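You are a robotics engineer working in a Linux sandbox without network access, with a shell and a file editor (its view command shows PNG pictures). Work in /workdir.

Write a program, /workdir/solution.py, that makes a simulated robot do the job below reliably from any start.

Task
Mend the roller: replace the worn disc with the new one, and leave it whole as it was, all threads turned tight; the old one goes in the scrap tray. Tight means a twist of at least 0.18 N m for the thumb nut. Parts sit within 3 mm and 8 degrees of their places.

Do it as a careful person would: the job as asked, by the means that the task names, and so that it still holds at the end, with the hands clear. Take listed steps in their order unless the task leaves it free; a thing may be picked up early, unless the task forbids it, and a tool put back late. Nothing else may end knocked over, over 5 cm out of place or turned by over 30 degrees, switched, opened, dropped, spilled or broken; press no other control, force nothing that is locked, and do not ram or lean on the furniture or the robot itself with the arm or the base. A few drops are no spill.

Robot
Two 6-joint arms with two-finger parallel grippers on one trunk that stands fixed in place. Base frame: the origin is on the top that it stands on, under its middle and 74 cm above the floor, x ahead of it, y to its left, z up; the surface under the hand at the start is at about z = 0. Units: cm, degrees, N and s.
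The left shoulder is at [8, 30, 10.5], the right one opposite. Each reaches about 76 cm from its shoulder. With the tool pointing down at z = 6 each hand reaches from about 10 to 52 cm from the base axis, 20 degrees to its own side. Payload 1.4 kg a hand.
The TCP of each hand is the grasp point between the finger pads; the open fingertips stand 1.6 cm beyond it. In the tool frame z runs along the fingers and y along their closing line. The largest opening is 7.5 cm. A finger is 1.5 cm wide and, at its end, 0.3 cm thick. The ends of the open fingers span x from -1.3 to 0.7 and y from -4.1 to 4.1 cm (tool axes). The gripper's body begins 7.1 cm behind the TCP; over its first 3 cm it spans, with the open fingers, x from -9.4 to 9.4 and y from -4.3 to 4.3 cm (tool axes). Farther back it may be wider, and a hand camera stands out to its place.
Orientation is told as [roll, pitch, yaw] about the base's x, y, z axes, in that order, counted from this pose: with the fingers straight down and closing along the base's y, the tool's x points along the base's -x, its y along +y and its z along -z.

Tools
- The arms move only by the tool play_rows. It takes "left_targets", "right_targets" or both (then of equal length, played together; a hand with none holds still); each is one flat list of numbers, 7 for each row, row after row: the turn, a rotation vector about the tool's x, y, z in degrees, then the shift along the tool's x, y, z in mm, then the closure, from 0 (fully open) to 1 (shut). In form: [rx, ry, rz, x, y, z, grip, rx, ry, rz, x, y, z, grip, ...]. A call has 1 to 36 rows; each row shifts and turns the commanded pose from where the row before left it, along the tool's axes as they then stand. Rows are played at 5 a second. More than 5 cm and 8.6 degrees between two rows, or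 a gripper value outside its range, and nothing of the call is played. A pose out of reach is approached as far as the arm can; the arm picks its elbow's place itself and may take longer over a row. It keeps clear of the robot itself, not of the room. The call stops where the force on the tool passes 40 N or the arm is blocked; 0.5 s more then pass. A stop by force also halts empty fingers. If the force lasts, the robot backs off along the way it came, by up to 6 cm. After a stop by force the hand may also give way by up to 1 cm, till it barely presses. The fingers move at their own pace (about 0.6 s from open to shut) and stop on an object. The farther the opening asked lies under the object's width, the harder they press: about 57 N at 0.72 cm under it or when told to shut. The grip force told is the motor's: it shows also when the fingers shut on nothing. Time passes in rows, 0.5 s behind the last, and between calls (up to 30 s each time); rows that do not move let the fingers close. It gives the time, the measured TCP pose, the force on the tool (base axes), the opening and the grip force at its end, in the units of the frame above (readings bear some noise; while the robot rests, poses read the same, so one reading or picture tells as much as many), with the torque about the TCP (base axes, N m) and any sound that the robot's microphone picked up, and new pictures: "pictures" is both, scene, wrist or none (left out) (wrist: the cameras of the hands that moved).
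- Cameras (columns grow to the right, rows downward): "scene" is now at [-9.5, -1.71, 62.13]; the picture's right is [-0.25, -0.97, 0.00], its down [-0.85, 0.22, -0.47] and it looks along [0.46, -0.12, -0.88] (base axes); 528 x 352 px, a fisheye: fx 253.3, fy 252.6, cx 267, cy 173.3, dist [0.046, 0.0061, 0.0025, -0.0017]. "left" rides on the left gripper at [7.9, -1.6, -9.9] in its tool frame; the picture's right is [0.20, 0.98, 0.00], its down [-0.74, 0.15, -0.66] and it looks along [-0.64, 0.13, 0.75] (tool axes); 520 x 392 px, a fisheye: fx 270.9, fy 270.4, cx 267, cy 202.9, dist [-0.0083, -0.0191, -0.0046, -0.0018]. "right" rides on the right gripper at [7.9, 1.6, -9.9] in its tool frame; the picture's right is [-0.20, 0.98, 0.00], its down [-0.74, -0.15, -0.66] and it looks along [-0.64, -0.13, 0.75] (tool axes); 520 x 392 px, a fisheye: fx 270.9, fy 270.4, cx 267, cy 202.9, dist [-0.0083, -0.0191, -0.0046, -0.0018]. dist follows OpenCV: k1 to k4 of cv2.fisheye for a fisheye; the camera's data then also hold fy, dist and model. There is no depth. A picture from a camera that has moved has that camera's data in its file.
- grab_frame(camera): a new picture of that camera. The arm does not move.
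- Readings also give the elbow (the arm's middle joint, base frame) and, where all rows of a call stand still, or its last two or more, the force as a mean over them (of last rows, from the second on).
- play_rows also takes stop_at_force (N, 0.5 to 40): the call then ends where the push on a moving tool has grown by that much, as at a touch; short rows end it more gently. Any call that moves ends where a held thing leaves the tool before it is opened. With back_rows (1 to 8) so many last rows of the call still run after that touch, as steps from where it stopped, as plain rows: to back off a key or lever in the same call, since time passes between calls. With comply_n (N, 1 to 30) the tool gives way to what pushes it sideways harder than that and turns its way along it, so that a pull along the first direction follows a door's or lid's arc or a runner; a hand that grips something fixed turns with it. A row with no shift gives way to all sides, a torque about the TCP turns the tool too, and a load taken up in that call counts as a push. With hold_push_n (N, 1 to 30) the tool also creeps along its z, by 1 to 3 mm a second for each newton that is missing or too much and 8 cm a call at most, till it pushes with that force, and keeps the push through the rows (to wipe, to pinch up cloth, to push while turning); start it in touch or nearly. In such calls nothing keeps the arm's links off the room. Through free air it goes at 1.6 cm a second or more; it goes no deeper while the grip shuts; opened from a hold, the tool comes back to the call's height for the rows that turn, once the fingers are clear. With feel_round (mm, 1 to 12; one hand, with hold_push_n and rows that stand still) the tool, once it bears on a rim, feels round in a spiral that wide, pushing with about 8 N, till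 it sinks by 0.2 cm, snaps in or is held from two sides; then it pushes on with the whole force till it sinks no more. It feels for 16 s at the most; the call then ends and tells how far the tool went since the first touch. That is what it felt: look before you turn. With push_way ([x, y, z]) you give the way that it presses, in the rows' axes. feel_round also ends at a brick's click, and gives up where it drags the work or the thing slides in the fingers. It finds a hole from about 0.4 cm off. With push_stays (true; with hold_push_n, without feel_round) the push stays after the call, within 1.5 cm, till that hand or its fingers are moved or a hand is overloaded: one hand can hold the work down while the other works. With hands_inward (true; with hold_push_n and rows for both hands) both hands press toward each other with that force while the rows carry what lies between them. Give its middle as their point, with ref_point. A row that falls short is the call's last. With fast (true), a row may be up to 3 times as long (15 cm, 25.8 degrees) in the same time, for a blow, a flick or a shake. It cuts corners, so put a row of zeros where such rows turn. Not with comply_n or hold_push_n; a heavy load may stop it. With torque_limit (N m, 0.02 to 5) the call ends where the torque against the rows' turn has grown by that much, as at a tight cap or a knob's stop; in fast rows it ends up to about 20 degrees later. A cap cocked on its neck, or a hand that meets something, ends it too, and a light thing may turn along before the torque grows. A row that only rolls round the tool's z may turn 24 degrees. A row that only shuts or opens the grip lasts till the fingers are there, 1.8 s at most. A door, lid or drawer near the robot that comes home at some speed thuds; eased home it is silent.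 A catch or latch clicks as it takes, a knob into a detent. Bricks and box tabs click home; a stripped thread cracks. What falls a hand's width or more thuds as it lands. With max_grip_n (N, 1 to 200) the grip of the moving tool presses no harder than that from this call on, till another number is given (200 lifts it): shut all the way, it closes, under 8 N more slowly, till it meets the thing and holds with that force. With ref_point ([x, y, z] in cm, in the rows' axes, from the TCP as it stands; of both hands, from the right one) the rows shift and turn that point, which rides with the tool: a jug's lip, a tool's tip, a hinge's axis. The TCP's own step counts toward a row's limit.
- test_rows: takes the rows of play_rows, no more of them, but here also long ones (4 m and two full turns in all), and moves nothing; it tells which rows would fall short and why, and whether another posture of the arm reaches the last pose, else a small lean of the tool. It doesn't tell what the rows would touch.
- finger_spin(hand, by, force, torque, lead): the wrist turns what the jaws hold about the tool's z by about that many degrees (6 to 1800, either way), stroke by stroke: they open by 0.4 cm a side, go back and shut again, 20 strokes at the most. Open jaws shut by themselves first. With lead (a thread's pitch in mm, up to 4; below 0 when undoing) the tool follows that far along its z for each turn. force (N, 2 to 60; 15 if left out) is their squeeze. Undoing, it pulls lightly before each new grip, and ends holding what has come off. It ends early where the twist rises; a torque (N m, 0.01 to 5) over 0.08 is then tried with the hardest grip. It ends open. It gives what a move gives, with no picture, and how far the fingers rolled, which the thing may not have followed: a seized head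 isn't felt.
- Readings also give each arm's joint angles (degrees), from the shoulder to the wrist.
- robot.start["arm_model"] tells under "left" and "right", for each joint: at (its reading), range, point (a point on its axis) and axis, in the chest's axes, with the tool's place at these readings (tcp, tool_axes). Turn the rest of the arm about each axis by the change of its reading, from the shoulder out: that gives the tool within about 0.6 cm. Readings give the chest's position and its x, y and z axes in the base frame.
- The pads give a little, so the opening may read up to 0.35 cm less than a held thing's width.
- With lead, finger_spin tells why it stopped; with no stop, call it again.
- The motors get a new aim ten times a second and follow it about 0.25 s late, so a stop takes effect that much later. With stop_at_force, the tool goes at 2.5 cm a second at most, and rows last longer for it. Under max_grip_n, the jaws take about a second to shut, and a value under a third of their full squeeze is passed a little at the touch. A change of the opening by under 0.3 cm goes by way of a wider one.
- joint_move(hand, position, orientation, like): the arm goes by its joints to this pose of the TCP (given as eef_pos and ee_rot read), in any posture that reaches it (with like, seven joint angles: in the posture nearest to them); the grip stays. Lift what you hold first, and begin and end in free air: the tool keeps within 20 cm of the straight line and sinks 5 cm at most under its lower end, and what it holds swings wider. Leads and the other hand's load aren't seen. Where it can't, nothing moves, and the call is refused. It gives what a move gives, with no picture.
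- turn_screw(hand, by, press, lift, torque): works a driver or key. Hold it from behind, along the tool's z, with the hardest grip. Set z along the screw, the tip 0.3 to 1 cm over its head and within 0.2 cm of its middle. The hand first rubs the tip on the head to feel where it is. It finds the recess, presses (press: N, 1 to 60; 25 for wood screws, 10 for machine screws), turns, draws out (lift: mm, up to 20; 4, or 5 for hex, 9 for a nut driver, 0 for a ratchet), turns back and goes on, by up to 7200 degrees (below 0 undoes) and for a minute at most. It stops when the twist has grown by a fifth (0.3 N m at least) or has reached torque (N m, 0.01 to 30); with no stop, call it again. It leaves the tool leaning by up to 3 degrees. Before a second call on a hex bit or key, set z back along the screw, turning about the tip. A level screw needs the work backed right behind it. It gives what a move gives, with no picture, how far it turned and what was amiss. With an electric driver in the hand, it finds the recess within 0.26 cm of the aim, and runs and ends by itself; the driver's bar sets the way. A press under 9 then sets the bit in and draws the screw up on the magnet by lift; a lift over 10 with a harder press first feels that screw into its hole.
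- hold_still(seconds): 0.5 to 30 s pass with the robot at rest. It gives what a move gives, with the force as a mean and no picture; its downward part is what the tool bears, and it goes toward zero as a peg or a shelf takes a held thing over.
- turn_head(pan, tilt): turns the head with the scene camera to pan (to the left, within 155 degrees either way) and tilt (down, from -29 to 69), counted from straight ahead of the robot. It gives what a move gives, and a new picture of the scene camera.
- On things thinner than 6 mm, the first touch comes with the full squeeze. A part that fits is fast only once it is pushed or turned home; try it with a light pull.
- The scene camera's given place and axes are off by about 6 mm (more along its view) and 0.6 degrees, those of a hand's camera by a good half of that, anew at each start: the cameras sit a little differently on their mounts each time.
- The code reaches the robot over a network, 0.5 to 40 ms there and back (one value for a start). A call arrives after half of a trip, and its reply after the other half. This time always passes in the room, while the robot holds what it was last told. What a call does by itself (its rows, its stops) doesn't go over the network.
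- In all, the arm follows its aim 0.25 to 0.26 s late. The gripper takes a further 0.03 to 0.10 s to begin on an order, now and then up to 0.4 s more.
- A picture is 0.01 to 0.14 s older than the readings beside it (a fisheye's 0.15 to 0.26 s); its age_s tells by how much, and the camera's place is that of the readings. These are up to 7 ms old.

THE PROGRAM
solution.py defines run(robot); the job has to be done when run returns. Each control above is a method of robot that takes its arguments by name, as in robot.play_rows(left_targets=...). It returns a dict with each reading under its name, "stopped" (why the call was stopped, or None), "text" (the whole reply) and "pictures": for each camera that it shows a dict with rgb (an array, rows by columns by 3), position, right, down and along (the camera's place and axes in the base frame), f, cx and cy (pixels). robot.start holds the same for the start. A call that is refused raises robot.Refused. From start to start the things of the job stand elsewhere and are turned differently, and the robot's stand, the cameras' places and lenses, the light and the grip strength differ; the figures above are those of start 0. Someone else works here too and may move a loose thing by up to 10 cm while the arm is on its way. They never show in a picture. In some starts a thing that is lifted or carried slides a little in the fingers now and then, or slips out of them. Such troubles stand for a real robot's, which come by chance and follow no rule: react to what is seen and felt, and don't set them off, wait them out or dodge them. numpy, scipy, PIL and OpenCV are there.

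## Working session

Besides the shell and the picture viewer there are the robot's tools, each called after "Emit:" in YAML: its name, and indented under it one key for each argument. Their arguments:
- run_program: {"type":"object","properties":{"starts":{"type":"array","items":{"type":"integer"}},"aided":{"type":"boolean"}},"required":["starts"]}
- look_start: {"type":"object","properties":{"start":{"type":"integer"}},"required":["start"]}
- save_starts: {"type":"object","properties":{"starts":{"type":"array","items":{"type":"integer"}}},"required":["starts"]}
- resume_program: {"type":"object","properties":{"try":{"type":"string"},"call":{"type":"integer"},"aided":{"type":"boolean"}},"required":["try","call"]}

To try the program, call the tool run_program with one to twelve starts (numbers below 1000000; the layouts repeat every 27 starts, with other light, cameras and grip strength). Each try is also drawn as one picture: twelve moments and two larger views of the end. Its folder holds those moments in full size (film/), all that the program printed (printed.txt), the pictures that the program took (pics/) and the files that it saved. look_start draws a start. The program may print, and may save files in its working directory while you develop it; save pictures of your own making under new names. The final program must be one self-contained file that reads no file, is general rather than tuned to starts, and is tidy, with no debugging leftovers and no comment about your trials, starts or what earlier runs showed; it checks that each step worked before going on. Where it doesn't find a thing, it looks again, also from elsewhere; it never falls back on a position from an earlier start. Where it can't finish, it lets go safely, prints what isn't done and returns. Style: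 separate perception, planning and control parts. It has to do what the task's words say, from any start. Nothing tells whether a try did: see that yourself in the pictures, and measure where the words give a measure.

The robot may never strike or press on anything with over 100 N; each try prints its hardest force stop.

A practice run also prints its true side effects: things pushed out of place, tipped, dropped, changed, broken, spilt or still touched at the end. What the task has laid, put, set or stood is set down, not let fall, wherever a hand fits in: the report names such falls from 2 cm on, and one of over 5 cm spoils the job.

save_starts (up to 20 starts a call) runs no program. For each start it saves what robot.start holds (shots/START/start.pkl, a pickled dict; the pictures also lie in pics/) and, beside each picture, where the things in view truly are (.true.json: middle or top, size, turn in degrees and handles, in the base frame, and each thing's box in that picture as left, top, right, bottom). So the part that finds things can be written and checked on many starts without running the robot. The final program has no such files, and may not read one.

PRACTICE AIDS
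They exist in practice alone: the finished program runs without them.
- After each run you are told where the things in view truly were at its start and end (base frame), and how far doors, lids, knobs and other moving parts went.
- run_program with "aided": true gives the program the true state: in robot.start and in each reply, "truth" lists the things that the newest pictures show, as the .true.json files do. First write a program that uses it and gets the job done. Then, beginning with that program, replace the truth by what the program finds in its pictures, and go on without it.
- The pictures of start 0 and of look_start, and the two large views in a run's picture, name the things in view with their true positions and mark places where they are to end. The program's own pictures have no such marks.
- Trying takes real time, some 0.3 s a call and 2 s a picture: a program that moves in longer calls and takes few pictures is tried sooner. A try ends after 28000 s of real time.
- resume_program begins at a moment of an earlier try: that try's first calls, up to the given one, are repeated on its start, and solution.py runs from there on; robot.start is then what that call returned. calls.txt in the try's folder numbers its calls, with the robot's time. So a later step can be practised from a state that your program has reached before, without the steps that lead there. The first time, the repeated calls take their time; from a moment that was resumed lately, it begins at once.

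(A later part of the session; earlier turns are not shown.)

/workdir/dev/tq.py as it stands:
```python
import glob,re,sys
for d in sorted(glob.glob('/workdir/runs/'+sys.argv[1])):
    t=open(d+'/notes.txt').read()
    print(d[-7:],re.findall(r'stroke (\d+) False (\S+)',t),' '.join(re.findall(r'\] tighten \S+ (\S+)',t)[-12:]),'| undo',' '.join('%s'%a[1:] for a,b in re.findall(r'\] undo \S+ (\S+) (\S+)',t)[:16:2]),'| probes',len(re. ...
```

```bash
cd /workdir; cat src/c_percep.py src/c_scene.py; cat dev/ln.sh; python3 dev/tq.py '012_*'
```

```text
# ======================================================================================
# Perception
# ======================================================================================

SUBPIXELS = 3
EDGE_NOISE = 0.6  # px; generous, as neighbouring edge points err alike
COLOUR_CODE = np.vstack([np.zeros(4), np.eye(4), np.zeros((4, 4))])
COLOUR_CODE[DARK] = -0.5, -0.5, 1, -0.5  # dark, and of no colour


class Picture:
    """A fisheye picture with its camera's pose and a map of each colour of interest."""

    def __init__(self, data):
        self.rgb = np.asarray(data["rgb"])
        self.focal = np.array([data["f"], data.get("fy", data["f"])])
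        self.centre = np.array([data["cx"], data["cy"]])
        self.lens = np.r_[np.asarray(data["dist"])[::-1], 1.0]
        axes = np.array([data["right"], data["down"], data["along"]]).T
        self.camera = pose(data["position"], Rotation.from_matrix(axes).as_matrix())
        self.located = False  # whether the camera's pose has been checked against the landmark
        self.smooth = cv2.GaussianBlur(self.rgb.astype(np.float32), (0, 0), 0.6)
        rows, columns = np.indices(self.rgb.shape[:2])
        off_centre = np.hypot(rows - rows.mean(), columns - columns.mean())
        vignette = (self.smooth.max(2) < 20) & (off_centre > 0.46 * columns.shape[1])
        self.blind = cv2.dilate(vignette.astype(np.uint8), np.ones((7, 7))) > 0
        self.colours = self._colour_maps()

    def _colour_maps(self):
        """How green, orange, dark and red each pixel is, the pale surroundings being white."""
        grey = self.smooth.mean(2)
        pale = (grey >= np.percentile(grey, 60)) & (grey <= np.percentile(grey, 90))
        self.balanced = self.smooth / np.median(self.smooth[pale], axis=0)
        r, g, b = np.moveaxis(self.balanced, 2, 0)
        green = ((g - r) / (g + r + 0.1) - 0.03) / 0.08
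        warm = np.clip(((r - g) / (r + g + 0.1) - 0.08) / 0.17, 0, 1)
        dark = 1.6 * np.log(0.78 / (self.balanced.mean(2) + 0.03))
        red = warm * np.clip((0.16 - (g - b) / (np.abs(r - b) + 0.02)) / 0.08, 0, 1)
        return np.clip(np.dstack([green, warm, dark, red]), 0, [1, 1, 3, 1]).astype(np.float32)

    def project(self, points):
        local = transform(inverse(self.camera), points)
        radial = length(local[..., :2]) + 1e-12
        angle = np.arctan2(radial, local[..., 2])
        bent = angle * np.polyval(self.lens, np.minimum(angle, 1.3) ** 2)
        return local[..., :2] * (bent / radial)[..., None] * self.focal + self.centre

    def rays(self, pixels):
        flat = (np.asarray(pixels, float) - self.centre) / self.focal
        angle = bent = length(flat) + 1e-12
        for _ in range(10):
            angle = bent / np.polyval(self.lens, angle ** 2)
        local = np.concatenate([flat * (np.sin(angle) / bent)[..., None],
                                np.cos(angle)[..., None]], axis=-1)
        return local @ self.camera[:3, :3].T

    def sees(self, pixels, margin=4):
        size = np.array(self.blind.shape[::-1])
        inside = ((pixels > margin) & (pixels < size - 1 - margin)).all(-1)
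        return inside & ~lookup(self.blind, pixels)

    def cover(self, shape, margin):
        """Disregard what lies within margin pixels of a shape."""
        covered = (Drawing(self, shape).colours() != BACKDROP).astype(np.uint8)
        self.blind = self.blind | (cv2.dilate(covered, np.ones((2 * margin + 1,) * 2)) > 0)


def lookup(image, pixels):
    index = np.round(pixels).astype(int)
    return image[np.clip(index[..., 1], 0, image.shape[0] - 1),
                 np.clip(index[..., 0], 0, image.shape[1] - 1)]


@dataclass
class Outline:
    """Points on the visible borders between solids of unlike colour."""
    points: np.ndarray
    pixels: np.ndarray
    normals: np.ndarray
    inner: np.ndarray
    outer: np.ndarray


class Drawing:
    """A shape as a picture's camera would see it."""

    def __init__(self, picture, shape):
        self.picture = picture
        self.colour_of = np.array([BACKDROP] + [colour for colour, _ in shape])
        self.solids = np.zeros(np.multiply(picture.blind.shape, SUBPIXELS), np.uint16)
        corners = np.vstack([points for _, points in shape])
        first = np.cumsum([0] + [len(points) for _, points in shape])
        local = transform(inverse(picture.camera), corners)
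        flat = (local[:, :2] / np.maximum(local[:, 2:], 0.1)).astype(np.float32)
        pixels = picture.project(corners)
        samples = [np.zeros((0, 7))]
        # Of stacked solids, those nearer to the camera's height hide the others.
        height_gap = [abs(points[:, 2].mean() - picture.camera[2, 3]) for _, points in shape]
        for i in np.argsort(height_gap, kind="stable")[::-1]:
            if local[first[i]:first[i + 1], 2].min() < 0.1:
                continue
            hull = first[i] + cv2.convexHull(flat[first[i]:first[i + 1]], returnPoints=False)[:, 0]
            hull = np.append(hull, hull[0])
            run = np.append(0, np.cumsum(length(np.diff(pixels[hull], axis=0))))
            sides = np.diff(corners[hull], axis=0)
            along = np.interp(np.arange(0.5, run[-1], 2.0), run, np.arange(len(hull)))
            side = along.astype(int)
            points = corners[hull[side]] + (along - side)[:, None] * sides[side]
            samples.append(np.column_stack([points, sides[side], np.full(len(side), i + 1)]))
            polygon = pixels[hull[:-1]]
            if run[-1] > 150:  # the lens bends long sides
                order = np.argsort(np.append(np.arange(len(sides)), along))
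                polygon = np.vstack([polygon, picture.project(points)])[order]
            cv2.fillPoly(self.solids, [np.round(8 * self._fine(polygon)).astype(np.int32)],
                         int(i) + 1, shift=3)
        self.samples = np.vstack(samples)

    @staticmethod
    def _fine(pixels):
        return pixels * SUBPIXELS + SUBPIXELS // 2

    def colours(self):
        return self.colour_of[self.solids[1::SUBPIXELS, 1::SUBPIXELS]]

    def outline(self, count):
        """The outline of the first count solids; the others only hide them."""
        samples = self.samples[self.samples[:, 6] <= count]
        points, solid = samples[:, :3], samples[:, 6].astype(int)
        pixels = self.picture.project(points)
        tangents = self.picture.project(points + 1e-3 * samples[:, 3:6]) - pixels
        normals = tangents[:, ::-1] * [1, -1] / (length(tangents)[:, None] + 1e-15)
        deep, near, out, far = (lookup(self.solids, self._fine(pixels + step * normals))
                                for step in (-2, -0.5, 0.7, 2))
        inner, outer = self.colour_of[solid], self.colour_of[out]
        keep = ((near == solid) & (self.colour_of[deep] == inner) & (self.colour_of[far] == outer)
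                & (inner != outer) & (inner != UNSURE) & (outer != UNSURE)
                & self.picture.sees(pixels))
        return Outline(points[keep], pixels[keep], normals[keep], inner[keep], outer[keep])


def find_edges(picture, outline, reach):
    """Distance along each normal to the picture's best matching edge, and its weight."""
    steps = np.arange(-reach - 2, reach + 2.01, 0.5)
    probes = (outline.pixels[:, None] + steps[:, None] * outline.normals[:, None])
    probes = probes.astype(np.float32)
    rgb = cv2.remap(picture.smooth, probes, None, cv2.INTER_CUBIC)
    colours = cv2.remap(picture.colours, probes, None, cv2.INTER_LINEAR)
    contrast = COLOUR_CODE[outline.inner] - COLOUR_CODE[outline.outer]
    likeness = np.einsum("nsk,nk->ns", colours, contrast)
    fitting = np.clip(likeness[:, :-8] - likeness[:, 8:], 0, 1)
    fitting[np.isin(outline.inner, (METAL, SHINE)) & ~contrast.any(1)] = 1
    slope = length(rgb[:, 2:] - rgb[:, :-2])[:, 2:-2]
    before, here, after = slope[:, :-2], slope[:, 1:-1], slope[:, 2:]
    steps = steps[4:-4]
    score = np.sqrt(here) * fitting * (here >= before) * (here >= after)
    score *= np.exp(-0.5 * (steps / reach) ** 2)
    best = np.arange(len(score)), score.argmax(1)
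    bend = np.minimum(before[best] - 2 * here[best] + after[best], -1e-6)
    offset = steps[best[1]] + 0.25 * (before[best] - after[best]) / bend
    weight = (score[best] > 0) * (fitting[best] > 0.25) * np.clip((here[best] - 3) / 25, 0, 1)
    return np.where(weight > 0, offset, 0), weight


@dataclass
class Fit:
    frame: np.ndarray
    covariance: np.ndarray  # of a twist about the frame's origin
    matched: int            # outline points that lie on an edge of the picture
    share: float            # their share of all visible outline points


def fit_shape(pictures, shape, prior, covariance, reaches, others=(), start=None):
    """Move a shape until its outline lies on the edges in the pictures."""
    frame = prior if start is None else start
    stiffness, visible = np.linalg.inv(covariance), 1
    for reach in reaches:
        rows = [np.zeros((0, 8))]
        for picture in pictures:
            outline = Drawing(picture, placed(shape, frame) + list(others)).outline(len(shape))
            if len(outline.points):
                moves = picture.project(outline.points + 1e-4 * np.eye(3)[:, None])
                by_shift = ((moves - outline.pixels) * outline.normals).sum(2).T / 1e-4
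                by_turn = np.cross(outline.points - frame[:3, 3], by_shift)
                rows.append(np.column_stack([by_shift, by_turn,
                                             *find_edges(picture, outline, reach)]))
        rows = np.vstack(rows)
        visible = max(visible, len(rows))
        slopes, offset, found = rows[:, :6], rows[:, 6], rows[:, 7]
        pull, twist = stiffness @ twist_between(frame, prior), np.zeros(6)
        for scale in reach / np.array([1, 2, 4, 4, 4]):
            weight = found / (1 + ((offset - slopes @ twist) / scale) ** 2) ** 2
            weight /= max(EDGE_NOISE, scale) ** 2
            information = stiffness + slopes.T @ (slopes * weight[:, None])
            twist = np.linalg.solve(information, slopes.T @ (weight * offset) + pull)
        frame = twisted(frame, twist)
    matched = int(((found > 0.05) & (np.abs(offset - slopes @ twist) < 0.8)).sum())
    return Fit(frame, np.linalg.inv(information), matched, matched / visible)


def slide_onto_colours(picture, shape, frame, reach):
    """The frame, moved across the view to where the shape's colours match best."""
    drawn = Drawing(picture, placed(shape, frame)).colours()
    left, top, width, height = cv2.boundingRect(cv2.dilate(
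        (drawn != BACKDROP).astype(np.uint8), np.ones((17, 17))))
    if not width:
        return frame
    score = 0
    for colour in (GREEN, ORANGE):
        stencil = (drawn == colour).astype(np.float32)
        stencil = (stencil - 0.7 * cv2.blur(stencil, (21, 21)))[top:top + height, left:left + width]
        seen = np.pad(picture.colours[..., colour - 1], reach)
        seen = seen[top:top + height + 2 * reach, left:left + width + 2 * reach]
        score = score + cv2.matchTemplate(seen, stencil, cv2.TM_CCORR)
    middle = transform(frame, np.vstack([points for _, points in shape]).mean(0))
    eye = picture.camera[:3, 3]
    ray = picture.rays(picture.project(middle) + cv2.minMaxLoc(score)[3] - reach)
    return shifted(frame, eye + ray * length(middle - eye) - middle)


CELL = 0.25
TABLE = np.stack(np.meshgrid(np.arange(-10, 60, CELL), np.arange(-52, 52, CELL), [0.0],
                             indexing="ij"), axis=-1)[:, :, 0]
WORK_AREA = (TABLE[..., 0] > -5) & (TABLE[..., 0] < 50) & (np.abs(TABLE[..., 1]) < 50)


def plan_view(picture, image, height):
    """An image laid out on the table's grid at some height; zero where it is not seen."""
    pixels = picture.project(TABLE + UP * height).astype(np.float32)
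    return cv2.remap(image.astype(np.float32), pixels, None, cv2.INTER_LINEAR) * picture.sees(pixels)


def colour_view(picture, colour, height):
    return plan_view(picture, picture.colours[..., colour - 1], height)


def mean_over(view, region, extent, yaw=0.0):
    """For each cell, a plan view's mean over region(x, y), which is centred on that cell."""
    steps = np.arange(-round(extent / CELL), round(extent / CELL) + 1) * CELL
    offsets = np.stack(np.meshgrid(steps, steps, indexing="ij"), -1) @ turn(UP * yaw * DEG)[:2, :2]
    kernel = region(offsets[..., 0], offsets[..., 1]).astype(np.float32)
    return cv2.filter2D(view, -1, kernel / kernel.sum(), borderType=cv2.BORDER_CONSTANT)


def ring_mean(view, inner, outer):
    return mean_over(view, lambda x, y: (np.hypot(x, y) >= inner) & (np.hypot(x, y) <= outer), outer)


def best_cell(score):
    cell = np.unravel_index(score.argmax(), score.shape)
    return float(score[cell]), TABLE[cell]


def best_placing(score_for_yaw, yaws):
    (score, point), yaw = max(((best_cell(score_for_yaw(yaw)), yaw) for yaw in yaws),
                              key=lambda found: found[0][0])
    return score, upright(point, 0, yaw)


def find_stand(picture, shape):
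    """The stand's pose: a green plate with orange above it."""
    score, point = best_cell(ring_mean(colour_view(picture, GREEN, 1.2), 0, 4)
                             * ring_mean(colour_view(picture, ORANGE, 6.5), 0, 2))
    if score < 0.15:
        return None
    fits = [fit_shape([picture], shape, upright(point, 0, yaw), spread(2, 0.01, 0.01, 20),
                      (8, 6, 4, 3, 2, 2)) for yaw in (0, 45, 90, -45)]
    fit = max(fits, key=lambda candidate: candidate.matched)
    note('stand', score, fit.matched, fit.share, _pp(fit.frame))  #DEV
    return fit.frame if fit.share > 0.5 else None


def fit_tray(picture, *guesses):
    fits = [fit_shape([picture], TRAY, guess, spread(2, 0.2, 0.3, 15), (20, 15, 10, 6, 4, 3))
            for guess in guesses]
    fit = max(fits, key=lambda candidate: candidate.share)
    note('tray', fit.matched, fit.share, _pp(fit.frame))  #DEV
    return fit.frame if fit.share > 0.4 and fit.matched > 20 else None


def find_tray(picture):
    """The tray's pose: a large red rectangle, which may be partly hidden."""
    view = colour_view(picture, RED, 2) - plan_view(picture, picture.balanced.min(2) > 0.6, 2)

    def score(yaw):
        return mean_over(view, lambda x, y: (abs(x) < TRAY_HALF[0]) & (abs(y) < TRAY_HALF[1]),
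                         10, yaw)

    share, frame = best_placing(score, range(0, 180, 10))
    return fit_tray(picture, frame, frame @ upright((0, 0), 0, 90)) if share > 0.3 else None


def clutter_view(picture):
    """The cells of the table's grid that are seen not to be bare."""
    return plan_view(picture, picture.colours.max(2) > 0.9, 0) > 0.5


def find_leaflet(picture):
    """The middle of the leaflet's front edge: a dark line with print behind it (+x)."""
    detail = cv2.morphologyEx(picture.balanced.min(2), cv2.MORPH_BLACKHAT, np.ones((9, 9)))
    view = plan_view(picture, np.clip(detail / 0.1 - 0.3, 0, 1), 0)

    def score(yaw):
        def band(near, far):
            return mean_over(view, lambda x, y: (x > near) & (x < far)
                             & (np.abs(y) < LEAFLET_HALF_WIDTH), 26, yaw)
        return band(-0.5, 0.5) - 2 * band(-6, -1) + band(1, 14)

    strength, frame = best_placing(score, range(-30, 31, 2))
    note('leaflet', strength, _pp(frame))  #DEV
    return frame if strength > 0.5 else None


#!/bin/bash
# ln.sh RUN FROM TO [exclude]
awk -v a=$2 -v b=$3 '{ if (match($0,/^\[[0-9]+\]/)) n=substr($0,2,RLENGTH-2)+0; if (n>=a && n<=b) print }' /workdir/runs/$1/notes.txt | grep -vE "${4:-XXXX}" | cut -c1-250 | sed 's/np.float64//g; s/array//g; s/  \. play_r//; s/  */ /g'
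start12 []  | undo  | probes 4
start14 [('16', '-59.62')] 0.11 0.30 0.35 0.60 | undo 0.38 0.41 0.86 0.82 0.74 0.57 0.52 0.42 | probes 5
start15 [('16', '-58.33')] 0.16 0.40 0.61 | undo 0.38 0.82 0.86 0.73 0.53 0.67 0.88 0.85 | probes 3
start16 [('16', '-64.67')] 0.29 0.33 0.57 | undo 0.23 0.87 0.78 0.65 0.74 0.95 0.81 0.72 | probes 3
start17 [('16', '-55.49')] 0.08 0.27 0.53 | undo 0.20 0.62 0.49 0.70 0.91 0.83 0.71 0.60 | probes 3
start18 [('16', '-55.61')] 0.24 0.44 0.56 | undo 0.22 0.72 0.83 0.64 0.62 0.45 0.64 0.83 | probes 3
start21 [('16', '-56.96')] 0.16 0.35 0.52 | undo 0.17 0.46 0.58 0.68 0.94 0.86 0.74 0.61 | probes 3
start22 [('16', '-52.63')] 0.14 0.35 0.53 | undo 0.26 0.83 0.98 0.87 0.70 0.58 0.45 0.35 | probes 3
start23 [('16', '-62.95')] 0.29 0.33 0.56 | undo 0.24 0.80 0.71 0.54 0.57 0.80 0.93 0.85 | probes 3
start25 [('16', '-55.37')] 0.15 0.36 0.51 | undo 0.23 0.93 0.96 0.87 0.65 0.56 0.49 0.36 | probes 3
start26 [('16', '-45.81')] 0.07 0.36 0.50 | undo 0.34 0.59 0.77 0.84 0.88 0.77 0.69 0.55 | probes 3
_start4 [('16', '-52.73')] 0.23 0.35 0.59 | undo 0.28 0.99 0.89 0.70 0.60 0.85 0.84 0.83 | probes 5
```

```bash
cd /workdir; grep -n "stroke 1[4-9]" runs/012_start15/notes.txt; n=$(grep "stroke 15" runs/012_start15/notes.txt | sed 's/\].*//;s/\[//'); dev/ln.sh 012_start15 $((n-1)) $((n+16)) | cut -c1-330
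```

```text
530:[312] stroke 14 True -67.53 13.67 [ 30.65  -0.69  13.78   0.5   -0.18 -17.61]
535:[316] stroke 15 True -67.51 13.62 [ 30.72  -0.77  13.82   0.78  -0.47 -17.59]
540:[320] stroke 16 False -58.33 13.60 [30.61 -0.72 13.63  0.1  -0.24 -8.4 ]
[315] r t457 [31.19, -1.44, 16.24] [-3.3, -20.3, 120.3] F [-0.62, -0.2, -0.05] T [0.02, -0.13, 0.0] w 3.37 14.60
[316] r t459 [30.57, -1.12, 16.2] [2.6, -21.4, -17.4] F [1.1, 1.7, 1.0] T [-0.24, 0.12, 0.04] w 3.37 14.40
[316] stroke 15 True -67.51 13.62 [ 30.72 -0.77 13.82 0.78 -0.47 -17.59]
[317] r t460 [30.52, -1.08, 16.19] [2.2, -21.3, -17.5] F [-0.2, -2.0, -2.0] T [0.01, -0.03, 0.01] w 5.43 0.10
[318] r t462 [31.09, -1.48, 16.14] [-3.3, -20.2, 120.1] F [-2.3, -1.8, -1.3] T [0.02, -0.02, 0.0] w 5.43 0.10
[319] r t464 [31.16, -1.38, 16.02] [-3.0, -20.4, 120.1] F [0.04, -0.14, 0.09] T [-0.13, 0.18, -0.01] w 3.36 13.40
[320] r t474 [30.48, -1.11, 16.03] [1.7, -21.5, -7.9] F [0.9, -0.4, 1.6] T [0.0, 0.04, -0.13] w 3.32 12.30 stopped in row 34 (right hand): the torque grew by the amount asked; the commanded pose is now the measured one
[320] stroke 16 False -58.33 13.60 [30.61 -0.72 13.63 0.1 -0.24 -8.4 ]
[321] r t475 [30.49, -1.14, 16.0] [1.5, -21.5, -7.6] F [-0.2, 0.3, 0.6] T [0.0, 0.0, 0.0] w 5.48 0.00
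[322] r t476 [30.79, -1.43, 16.07] [-2.2, -22.3, 72.2] F [-0.6, -0.3, -0.2] T [0.0, 0.01, -0.02] w 5.48 0.10
[323] r t477 [30.9, -1.48, 16.05] [-2.3, -22.3, 72.2] F [-0.71, 0.08, -0.4] T [-0.01, 0.0, 0.0] w 5.48 0.10
[323] TRUTH thumb nut [31.0, -2.0, 14.5] -158.00 0
[323] register 251 0.91 [ 0.02 -0.02 0. 0.07 0.06 -0.13]
[324] r t478 [30.87, -1.52, 16.08] [-1.7, -22.4, 71.9] F [-2.1, -1.3, -1.6] T [0.02, -0.04, -0.03] w 5.48 0.10
[325] r t479 [30.9, -1.5, 16.14] [-1.7, -22.2, 72.3] F [-0.61, -0.36, -0.21] T [-0.01, 0.02, 0.07] w 3.33 52.80
[326] r t480 [30.85, -1.46, 16.15] [-1.8, -22.2, 72.3] F [1.34, 0.62, 1.9] T [-0.06, 0.1, 0.16] w 3.33 53.00
[326] tighten 20.00 0.16 [ 30.38 -1.04 15.67 -0.2 -20.06 70.69]
[327] r t482 [30.87, -1.49, 16.15] [-1.8, -22.4, 72.1] F [1.91, -0.06, 1.65] T [-0.06, -0.29, 0.4] w 3.33 52.70
[327] tighten 18.50 0.40 [ 30.4 -1.07 15.67 -0.2 -20.26 70.49]
[328] r t483 [30.91, -1.52, 16.14] [-1.9, -22.3, 71.8] F [0.61, -0.74, -0.15] T [0.01, -0.02, 0.61] w 3.33 53.50
[328] tighten 17.00 0.61 [ 30.44 -1.1 15.66 -0.31 -20.16 70.18]
[329] r t484 [30.82, -1.46, 16.13] [-1.8, -22.3, 72.5] F [0.1, -0.5, -1.1] T [-0.01, 0.0, 0.01] w 5.43 0.00
[330] r t485 [30.76, -1.52, 18.98] [-1.9, -22.5, 72.7] F [-0.7, -0.8, -1.5] T [0.02, -0.02, 0.0] w 5.43 0.00
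[330] route 5 0.33
[331] r t486 [29.66, -2.81, 19.3] [-0.5, -20.6, 51.7] F [0.7, -0.1, -0.2] T [0.01, -0.01, 0.03] w 5.43 0.00
[332] r t487 [29.66, -2.8, 19.29] [-0.5, -20.5, 51.7] F [0.52, 0.46, 0.3] T [0.01, 0.01, 0.02] w 5.43 0.20
[332] register 263 0.87 [-0.01 0.02 -0.01 -0.08 0.1 0.02]
[332] fit thumb nut 63 0.72 1.00 [30.57 -0.75 13.58 0.09 -0.13 -0.02] [-0.04 0.01 -0.02] 
[332] CHECKPOINT 7 call 332
[332] route 18 0.30
```

```bash
cd /workdir; ls runs/012_start12 runs/012_start12/film; cat runs/012_start12/printed.txt; dev/ln.sh 012_start12 96 175 "register|route|sink" | cut -c1-210
```

```text
runs/012_start12:
calls.txt
cams.pkl
ck_1_call26.pkl
ck_2_call127.pkl
ck_3_call144.pkl
ck_4_call165.pkl
ck_5_call204.pkl
ck_6_call237.pkl
film
film.png
log.pkl
notes.txt
pics
printed.txt
solution.py

runs/012_start12/film:
00_0s.png
01_33s.png
02_67s.png
03_107s.png
04_153s.png
05_191s.png
06_231s.png
07_277s.png
08_379s.png
09_407s.png
10_437s.png
11_470s.png
the thumb nut slipped out of the fingers
the end flange slipped out of the fingers
Stopped: the thumb nut could not be picked up. Not done: fit and tighten the thumb nut; move the hands clear
[96] r t155 [26.37, -2.85, 16.36] [-2.5, -24.4, -12.2] F [0.24, -0.48, -0.27] T [0.07, 0.08, 0.02] w 3.28 55.30
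[97] r t157 [26.89, -3.46, 17.04] [2.0, -24.4, 121.5] F [-1.9, -1.9, -1.6] T [-0.03, 0.05, -0.01] w 3.28 56.40
[97] rise 15 0.67
[98] r t158 [26.93, -3.46, 17.48] [2.5, -24.1, 117.7] F [0.9, 1.6, 1.1] T [-0.04, -0.02, 0.01] w 3.28 56.00
[99] r t160 [26.69, -3.27, 18.37] [0.6, -22.6, 54.6] F [0.1, -0.1, -1.2] T [0.03, 0.01, 0.03] w 3.28 56.20
[99] roomiest (([ 28., -16., 0.]), (32.47119229084849)) 4.28
[100] r t163 [27.27, -16.72, 8.95] [0.3, -22.3, 34.4] F [1.3, 0.9, 0.9] T [-0.04, 0.04, 0.02] w 0.00 43.20 heard: thud
[101] r t164 [27.18, -16.76, 8.95] [0.4, -22.7, 34.4] F [0.15, -0.31, 0.25] T [0.04, 0.0, -0.02] w 5.42 0.10
[102] r t166 [25.46, -5.01, 18.81] [-0.3, -15.7, 54.8] F [-1.0, -0.7, -0.7] T [0.03, -0.05, 0.01] w 5.42 0.00
[103] r t166 [25.28, -4.83, 18.94] [-0.5, -15.3, 55.0] F [-0.2, -0.7, -1.3] T [0.01, -0.02, 0.02] w 5.42 0.10
[104] r t167 [25.28, -4.83, 18.93] [-0.4, -15.3, 55.0] F [-0.09, -0.73, -0.39] T [0.0, -0.01, -0.02] w 5.42 0.00
[104] TRUTH thumb nut [34.4, -7.7, 1.7] 118.00 90
[104] fit thumb nut 1 0.01 0.06 [27.19 -2.17 13.72 0. -0. -0.53] [0. 0. 0.12] 
[104] fit thumb nut 0 0.00 0.03 [27.19 -2.17 13.97 0. -0. -0.53] [0. 0. 0.] 
[104] fit thumb nut 1 0.01 0.03 [27.17 -2.16 14.35 -0.03 -0.04 -0.53] [-0.01 0.01 -0. ] 
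[105] r t169 [26.72, -5.12, 18.96] [1.0, -15.8, 94.3] F [-1.5, -0.5, -1.0] T [-0.02, 0.0, -0.01] w 5.42 0.10
[106] r t170 [26.75, -5.13, 18.96] [1.1, -15.8, 94.3] F [-0.68, -0.52, -0.29] T [0.0, 0.02, 0.0] w 5.42 0.00
[106] fit thumb nut 0 0.00 0.08 [27.19 -2.17 13.6 0. -0. -0.53] [0. 0. 0.] 
[106] fit thumb nut 0 0.00 0.04 [27.19 -2.17 13.97 0. -0. -0.53] [0. 0. 0.] 
[106] fit thumb nut 0 0.00 0.03 [27.19 -2.17 14.35 0. -0. -0.53] [0. 0. 0.] 
[107] r t173 [24.45, -3.58, 18.97] [-2.2, -15.6, 15.7] F [0.4, -0.5, -0.4] T [-0.04, -0.01, 0.03] w 5.42 0.00
[108] r t173 [24.45, -3.56, 18.97] [-2.1, -15.6, 15.5] F [-0.34, -0.84, -0.67] T [-0.01, 0.01, -0.02] w 5.42 0.00
[108] fit thumb nut 4 0.05 0.15 [27.19 -2.17 13.78 0. -0.01 -0.53] [ 0. -0. 0.18] 
[108] fit thumb nut 6 0.07 0.20 [27.19 -2.17 14.39 0. -0.01 -0.53] [ 0.01 -0. 0.41] 
[108] fit thumb nut 7 0.09 0.20 [27.19 -2.17 14.42 0.01 0. -0.53] [0. 0.01 0.07] 
[109] r t178 [24.12, -42.59, 15.66] [-0.4, -6.7, -33.2] F [0.9, -0.5, -0.2] T [0.01, 0.03, -0.01] w 5.42 0.10
[110] . turn_head
[110] blob thumb nut 0.54 [35. -8. 0.]
[110] fit thumb nut 1 0.11 0.74 [34.93 -7.66 -0.05 -0.01 -0. -0. ] [-0.07 0.34 -0.05] 
[110] blob thumb nut 0.29 [ 14.5 -32.5 0. ]
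[111] . turn_head
[111] blob thumb nut 0.65 [35.25 -8. 0. ]
[111] fit thumb nut 8 0.80 1.00 [36.14 -7.94 0.28 -0. 0.01 -0. ] [0.89 0.06 0.28] 
[111] blob thumb nut 0.22 [10.5 19.5 0. ]
[112] . turn_head
[112] blob thumb nut 0.32 [ 15. -35.25 0. ]
[112] fit thumb nut 6 0.60 1.00 [ 14.41 -35.24 -0.12 -0. -0. -0. ] [-0.59 0.01 -0.12] 
[112] blob thumb nut 0.29 [35.25 -9. 0. ]
[113] l t184 [21.65, 27.16, 15.11] [-0.9, -3.6, -10.7] F [1.0, 0.2, 1.0] T [0.01, -0.03, 0.01] w 7.50 0.10
[114] l t184 [21.66, 27.14, 15.1] [-1.0, -3.6, -10.7] F [0.55, 0.18, 0.28] T [-0.02, 0.02, 0.0] w 7.50 0.10
[114] blob thumb nut 0.57 [35.5 -7. 0. ]
[114] fit thumb nut 8 0.42 0.99 [36.11 -7. 0.23 0. 0.02 -0. ] [ 0.61 -0. 0.23] 
[114] blob thumb nut 0.40 [17.25 22.75 0. ]
[114] fit thumb nut 9 0.16 0.48 [17.17 22.8 -0.01 -0. -0. 0. ] [-0.08 0.05 -0.01] 
[114] blob thumb nut 0.21 [17.75 -3.75 0. ]
[115] l t186 [18.49, 20.17, 14.92] [-0.4, -2.9, -35.7] F [1.1, 0.2, 0.4] T [0.01, -0.01, 0.01] w 7.50 0.10
[116] l t186 [18.48, 20.17, 14.93] [-0.4, -2.8, -35.8] F [-0.01, 0.09, 0.24] T [0.0, -0.02, 0.02] w 7.50 0.10
[116] blob thumb nut 0.35 [14. 21. 0.]
[116] fit thumb nut 8 0.12 0.44 [13.82 21.22 -0.02 -0. -0. -0. ] [-0.18 0.22 -0.02] 
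[116] blob thumb nut 0.35 [17.25 22.75 0. ]
[116] fit thumb nut 9 0.14 0.48 [17.12 22.81 -0. 0. -0. -0. ] [-0.13 0.06 -0. ] 
[116] blob thumb nut 0.27 [17. -4.25 0. ]
[117] l t188 [10.37, 14.0, 14.7] [-0.2, -2.3, -70.9] F [0.7, 1.3, -2.8] T [0.01, -0.02, -0.05] w 7.50 0.00
[118] l t189 [10.35, 13.96, 14.72] [-0.2, -2.4, -70.9] F [0.1, 0.4, -0.99] T [-0.02, 0.02, 0.01] w 7.50 0.10
[118] blob thumb nut 0.38 [14.5 21.5 0. ]
[118] fit thumb nut 10 0.15 0.53 [14.5 21.75 0.01 -0.01 -0. -0. ] [0. 0.25 0.01] 
[118] blob thumb nut 0.32 [17.5 23.25 0. ]
[118] fit thumb nut 9 0.14 0.45 [17.59 23.29 0.04 0. -0. 0. ] [0.09 0.04 0.04] 
[118] blob thumb nut 0.31 [ -4.75 -21.75 0. ]
[118] fit thumb nut 0 0.00 0.62 [ -4.75 -21.75 0. -0. 0. -0. ] [0. 0. 0.] 
[118] blob thumb nut 0.27 [17. -4.25 0. ]
[119] l t191 [12.6, 0.96, 15.11] [-0.1, -3.6, -75.6] F [0.1, 2.6, -1.4] T [0.0, 0.03, 0.03] w 7.50 0.00
[120] l t191 [12.57, 0.95, 15.11] [-0.1, -3.6, -75.6] F [-0.29, 0.97, -0.64] T [0.0, 0.0, 0.04] w 7.50 0.10
[120] blob thumb nut 0.31 [17.5 -3.5 0. ]
[120] fit thumb nut 9 0.16 0.31 [17.72 -3.76 0.1 0. 0.01 -0. ] [ 0.22 -0.26 0.1 ] 
[120] blob thumb nut 0.21 [24. 4.25 0. ]
[121] l t194 [30.09, 18.05, 15.29] [0.2, -3.7, -26.1] F [1.8, -0.6, 1.1] T [0.0, -0.02, 0.0] w 7.50 0.00
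[122] l t194 [30.11, 18.09, 15.29] [0.2, -3.7, -26.0] F [0.73, -0.29, 0.51] T [0.03, 0.0, 0.02] w 7.50 0.10
[122] blob thumb nut 0.59 [35.75 -8.25 0. ]
[122] fit thumb nut 12 0.44 0.87 [36.38 -7.87 -0.06 -0.01 0.01 -0. ] [ 0.63 0.38 -0.06] 
[122] blob thumb nut 0.28 [28. 14.75 0. ]
[123] l t197 [25.27, 37.88, 15.01] [0.2, -3.2, 19.0] F [0.5, -0.4, 0.5] T [0.0, 0.03, 0.04] w 7.50 0.00
[124] l t197 [25.22, 37.86, 15.04] [0.2, -3.3, 19.0] F [0.92, 0.32, 0.73] T [-0.03, -0.02, 0.01] w 7.50 0.20
[124] blob thumb nut 0.30 [38.25 21.5 0. ]
[125] l t199 [22.91, 43.44, 15.59] [0.2, -10.0, 33.8] F [-0.2, 0.0, -0.2] T [-0.03, -0.02, 0.0] w 7.50 0.00
[126] r t200 [22.3, -27.27, 14.96] [0.2, -0.2, 12.1] F [1.1, -0.1, -0.3] T [-0.08, -0.03, 0.01] w 5.42 0.10
[127] r t201 [22.26, -27.28, 14.98] [0.2, -0.1, 12.1] F [0.51, -0.11, 0.17] T [0.01, -0.01, 0.0] w 5.42 0.10
[127] blob thumb nut 0.79 [35.25 -8. 0. ]
[127] fit thumb nut 20 0.74 1.00 [35.92 -7.72 0.29 0. 0. 0. ] [0.67 0.28 0.29] 
[127] CHECKPOINT 2 call 127
[128] r t202 [22.26, -27.27, 14.98] [0.2, -0.1, 12.2] F [0.77, -0.6, 0.19] T [0.0, 0.0, 0.01] w 6.43 0.10
[129] r t206 [26.36, -3.0, 18.15] [-0.4, -12.0, 55.0] F [0.4, 1.3, 1.0] T [0.0, 0.02, 0.01] w 6.43 0.10
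[130] r t206 [26.38, -3.02, 18.13] [-0.4, -12.0, 54.9] F [0.1, 0.12, 0.32] T [-0.02, -0.02, 0.0] w 6.43 0.10
[131] r t208 [26.39, -3.03, 14.34] [-0.5, -12.0, 54.9] F [0.7, 1.3, 1.2] T [-0.01, 0.03, 0.0] w 6.43 0.00
[132] r t209 [26.41, -3.1, 14.35] [-0.6, -12.0, 54.9] F [0.24, 0.53, 0.12] T [0.01, 0.03, -0.01] w 4.32 55.90
[133] r t211 [26.42, -3.14, 17.97] [-0.6, -12.2, 54.9] F [-1.5, -1.1, -1.3] T [0.03, 0.0, 0.01] w 4.32 56.20
[133] roomiest (([ 28., -16., 0.]), (2.4711922908484922)) 3.80
[134] r t214 [27.4, -16.12, 14.89] [-2.0, -12.3, 5.3] F [-0.5, 0.3, 0.7] T [0.03, -0.03, -0.03] w 0.00 42.60 heard: thud stopped in row 13 (right hand): the held thing left the tool; the commanded pose is now t
[135] r t215 [27.29, -16.19, 14.9] [-2.2, -12.0, 5.4] F [-0.49, -0.13, -0.47] T [-0.01, -0.01, 0.01] w 6.39 0.00
[136] r t218 [25.19, -5.04, 18.84] [-0.3, -15.0, 54.3] F [-1.0, -0.9, -2.9] T [0.07, -0.02, 0.01] w 6.39 0.00
[137] r t218 [25.22, -4.74, 18.9] [-0.3, -15.1, 54.5] F [-0.5, -1.0, -1.5] T [0.0, -0.04, 0.01] w 6.39 0.10
[138] r t219 [25.23, -4.75, 18.91] [-0.3, -15.1, 54.5] F [-0.25, -0.41, -0.44] T [-0.01, 0.01, 0.0] w 6.39 0.00
[138] TRUTH end flange [27.8, -13.0, 0.5] 101.00 180
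[138] fit end flange 21 0.36 -0.60 [27.16 -2.16 12.41 0.03 -0.17 -0.53] [-0.03 0.01 -0.19] 
[139] r t221 [26.7, -4.92, 18.87] [1.2, -16.0, 94.4] F [-1.9, -1.4, -1.7] T [-0.02, -0.06, -0.03] w 6.39 0.10
[140] r t222 [26.69, -4.96, 18.87] [1.3, -16.0, 94.5] F [-0.58, -0.36, -0.51] T [0.01, -0.04, 0.01] w 6.39 0.10
[140] fit end flange 23 0.40 -0.65 [27.19 -2.18 12.29 0.06 0.04 -0.53] [ 0.01 -0.01 -0.31] 
[141] r t225 [24.42, -3.48, 18.98] [-2.2, -15.6, 15.8] F [0.4, 0.6, 0.8] T [0.0, 0.05, 0.04] w 6.39 0.00
[142] r t225 [24.43, -3.48, 18.97] [-2.2, -15.6, 15.8] F [0.38, 0.47, 0.03] T [0.01, 0.01, 0.0] w 6.39 0.10
[142] fit end flange 22 0.38 -0.60 [27.17 -2.16 12.31 -0.02 -0.14 -0.53] [-0.01 0.02 -0.29] 
[143] r t229 [24.08, -42.55, 15.65] [-0.5, -7.1, -32.8] F [-0.3, 0.3, 0.7] T [0.02, 0.02, 0.02] w 6.39 0.10
[144] . turn_head
[144] blob end flange 0.46 [ 29.25 -13.25 0. ]
[144] fit end flange 14 0.93 0.51 [ 29.07 -13.25 -0.06 -0. 0.01 0. ] [-0.18 -0. -0.06] 
[144] CHECKPOINT 3 call 144
[145] l t232 [22.88, 43.44, 15.57] [0.3, -10.0, 33.9] F [-0.15, -0.02, -0.26] T [-0.01, 0.01, -0.02] w 7.50 0.10
[146] l t236 [25.72, -1.98, 18.97] [-0.2, -15.5, -51.3] F [1.0, -2.8, 1.2] T [0.05, 0.02, 0.0] w 7.50 0.20
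[147] l t237 [25.65, -1.98, 18.89] [-0.1, -15.3, -51.4] F [0.1, -0.61, 0.99] T [-0.03, 0.03, 0.0] w 7.50 0.00
[148] l t239 [25.79, -2.05, 13.32] [0.2, -15.3, -51.4] F [0.5, -2.7, 1.7] T [0.0, 0.03, -0.02] w 7.50 0.10
[149] l t239 [25.85, -1.95, 13.04] [0.2, -15.1, -51.3] F [0.5, -0.3, 0.9] T [0.02, 0.03, 0.01] w 7.50 0.10
[150] l t241 [25.9, -1.83, 13.06] [0.3, -15.5, -51.7] F [-0.11, 0.04, 0.44] T [0.02, 0.0, 0.02] w 5.46 56.30
[151] l t244 [25.86, -1.8, 19.0] [0.3, -15.5, -51.8] F [-0.9, 0.8, -1.8] T [0.0, 0.0, -0.01] w 5.46 55.90
[151] roomiest (([20.11, 14.85, 0.03]), (-7.033858657914564)) 1.57
[152] l t246 [18.18, 14.72, 9.51] [0.1, -14.7, -8.2] F [-0.1, -2.2, -0.4] T [0.02, 0.03, 0.01] w 5.46 56.20
[153] l t247 [18.18, 14.73, 9.51] [0.2, -14.6, -8.2] F [-0.35, -0.86, -0.12] T [0.0, 0.0, 0.03] w 5.46 55.60
[153] TRUTH worn disc [18.5, 14.8, 8.2] -47.00 0
[153] tray 224 0.93 [ 20.14 14.72 -0.13 0.14 0.16 117.21]
[154] l t249 [18.47, 14.71, 3.36] [-0.1, -15.0, -7.8] F [-0.7, 0.1, 0.6] T [0.04, 0.05, 0.0] w 5.46 55.90
[155] l t249 [18.45, 14.74, 2.96] [0.0, -14.9, -7.9] F [0.0, -0.2, 0.1] T [0.01, 0.02, -0.05] w 5.46 56.10
[156] l t250 [18.52, 14.69, 2.69] [0.0, -14.9, -7.9] F [-0.7, 0.0, 0.6] T [0.0, 0.02, -0.01] w 5.46 56.00
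[157] l t251 [18.5, 14.73, 2.64] [0.1, -14.9, -7.9] F [-0.2, 0.0, 4.1] T [0.02, 0.1, 0.03] w 5.46 55.20
[158] l t252 [18.47, 14.73, 2.66] [0.0, -14.9, -7.9] F [-0.1, -0.2, 8.8] T [0.09, 0.2, 0.0] w 5.46 56.20
[159] l t253 [18.55, 14.8, 2.7] [0.0, -14.8, -7.8] F [-0.3, -0.19, 0.12] T [-0.01, -0.01, -0.02] w 6.65 0.10
[160] l t254 [18.53, 14.99, 9.49] [0.2, -14.6, -8.0] F [-0.4, -0.8, -0.6] T [0.02, 0.0, -0.02] w 6.65 0.10
[161] l t255 [18.56, 15.0, 9.57] [0.2, -14.6, -7.9] F [-0.31, 0.04, -0.75] T [0.0, -0.01, 0.0] w 6.65 0.10
[161] TRUTH worn disc [18.9, 14.9, 1.4] -46.00 0
[161] TRUTH scrap tray [18.8, 14.7, 1.8] -62.00 0
[161] blob worn disc 0.93 [20.25 14.75 0. ]
[161] OVERVIEW
[162] l t258 [23.06, 43.46, 15.58] [0.3, -10.5, 34.3] F [-1.0, -1.2, -0.4] T [0.01, -0.02, 0.05] w 6.65 0.10
[163] . turn_head
[164] . turn_head
[165] . turn_head
[165] CHECKPOINT 4 call 165
[165] pick right ((54.24108355586782), 15) 2.51
[166] r t263 [24.02, -42.6, 15.6] [-0.5, -7.1, -32.8] F [0.06, -0.01, -0.17] T [-0.03, 0.03, 0.02] w 7.50 0.00
[167] r t266 [16.51, -8.38, 8.99] [-1.1, -12.4, 50.7] F [0.8, -1.2, 0.0] T [0.01, 0.02, 0.05] w 7.50 0.00
[168] r t267 [16.46, -8.36, 8.99] [-1.3, -12.4, 50.8] F [-0.09, 0.12, 0.1] T [-0.01, 0.01, 0.01] w 7.50 0.20
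[168] fit new disc 174 0.88 1.00 [ 16.98 -7.28 0.04 -0.18 -0.13 -23.04] [0.05 0.07 0.07] -0.47
[169] r t268 [16.4, -8.29, 5.14] [-1.4, -12.4, 49.3] F [-0.7, 0.7, 0.2] T [-0.01, -0.02, 0.01] w 7.50 0.00
[170] r t269 [16.42, -8.3, 5.14] [-1.4, -12.4, 49.2] F [0.04, 0.1, 0.02] T [0.01, 0.02, 0.01] w 7.50 0.00
[170] fit new disc 202 0.88 1.00 [ 17. -7.25 0. -0.24 -0.14 -23.21] [ 0.02 0.03 -0.04] 0.40
[171] r t270 [16.43, -8.17, 2.44] [-1.4, -12.5, 49.2] F [0.3, 0.1, 1.6] T [-0.06, 0.01, 0.0] w 7.50 0.10
[172] r t271 [16.44, -8.2, 2.41] [-1.4, -12.5, 49.2] F [-0.05, -0.01, 0.72] T [0.0, 0.01, -0.03] w 7.50 0.10
[172] fit new disc 245 0.91 1.00 [ 16.96 -7.25 0.04 -0.06 -0.02 -23.1 ] [-0.03 -0. 0.04] -1.99
[173] r t272 [16.44, -8.2, 2.1] [-1.4, -12.4, 49.2] F [0.8, 0.2, 0.4] T [0.01, 0.04, -0.01] w 7.50 0.00
[174] r t273 [16.4, -8.23, 1.98] [-1.2, -12.4, 49.1] F [0.26, 0.39, 0.78] T [-0.02, 0.04, 0.01] w 5.46 56.50
[175] r t274 [16.33, -8.45, 8.66] [-1.4, -11.9, 49.3] F [-0.4, -0.6, -1.7] T [0.04, -0.01, 0.03] w 5.46 56.00
```

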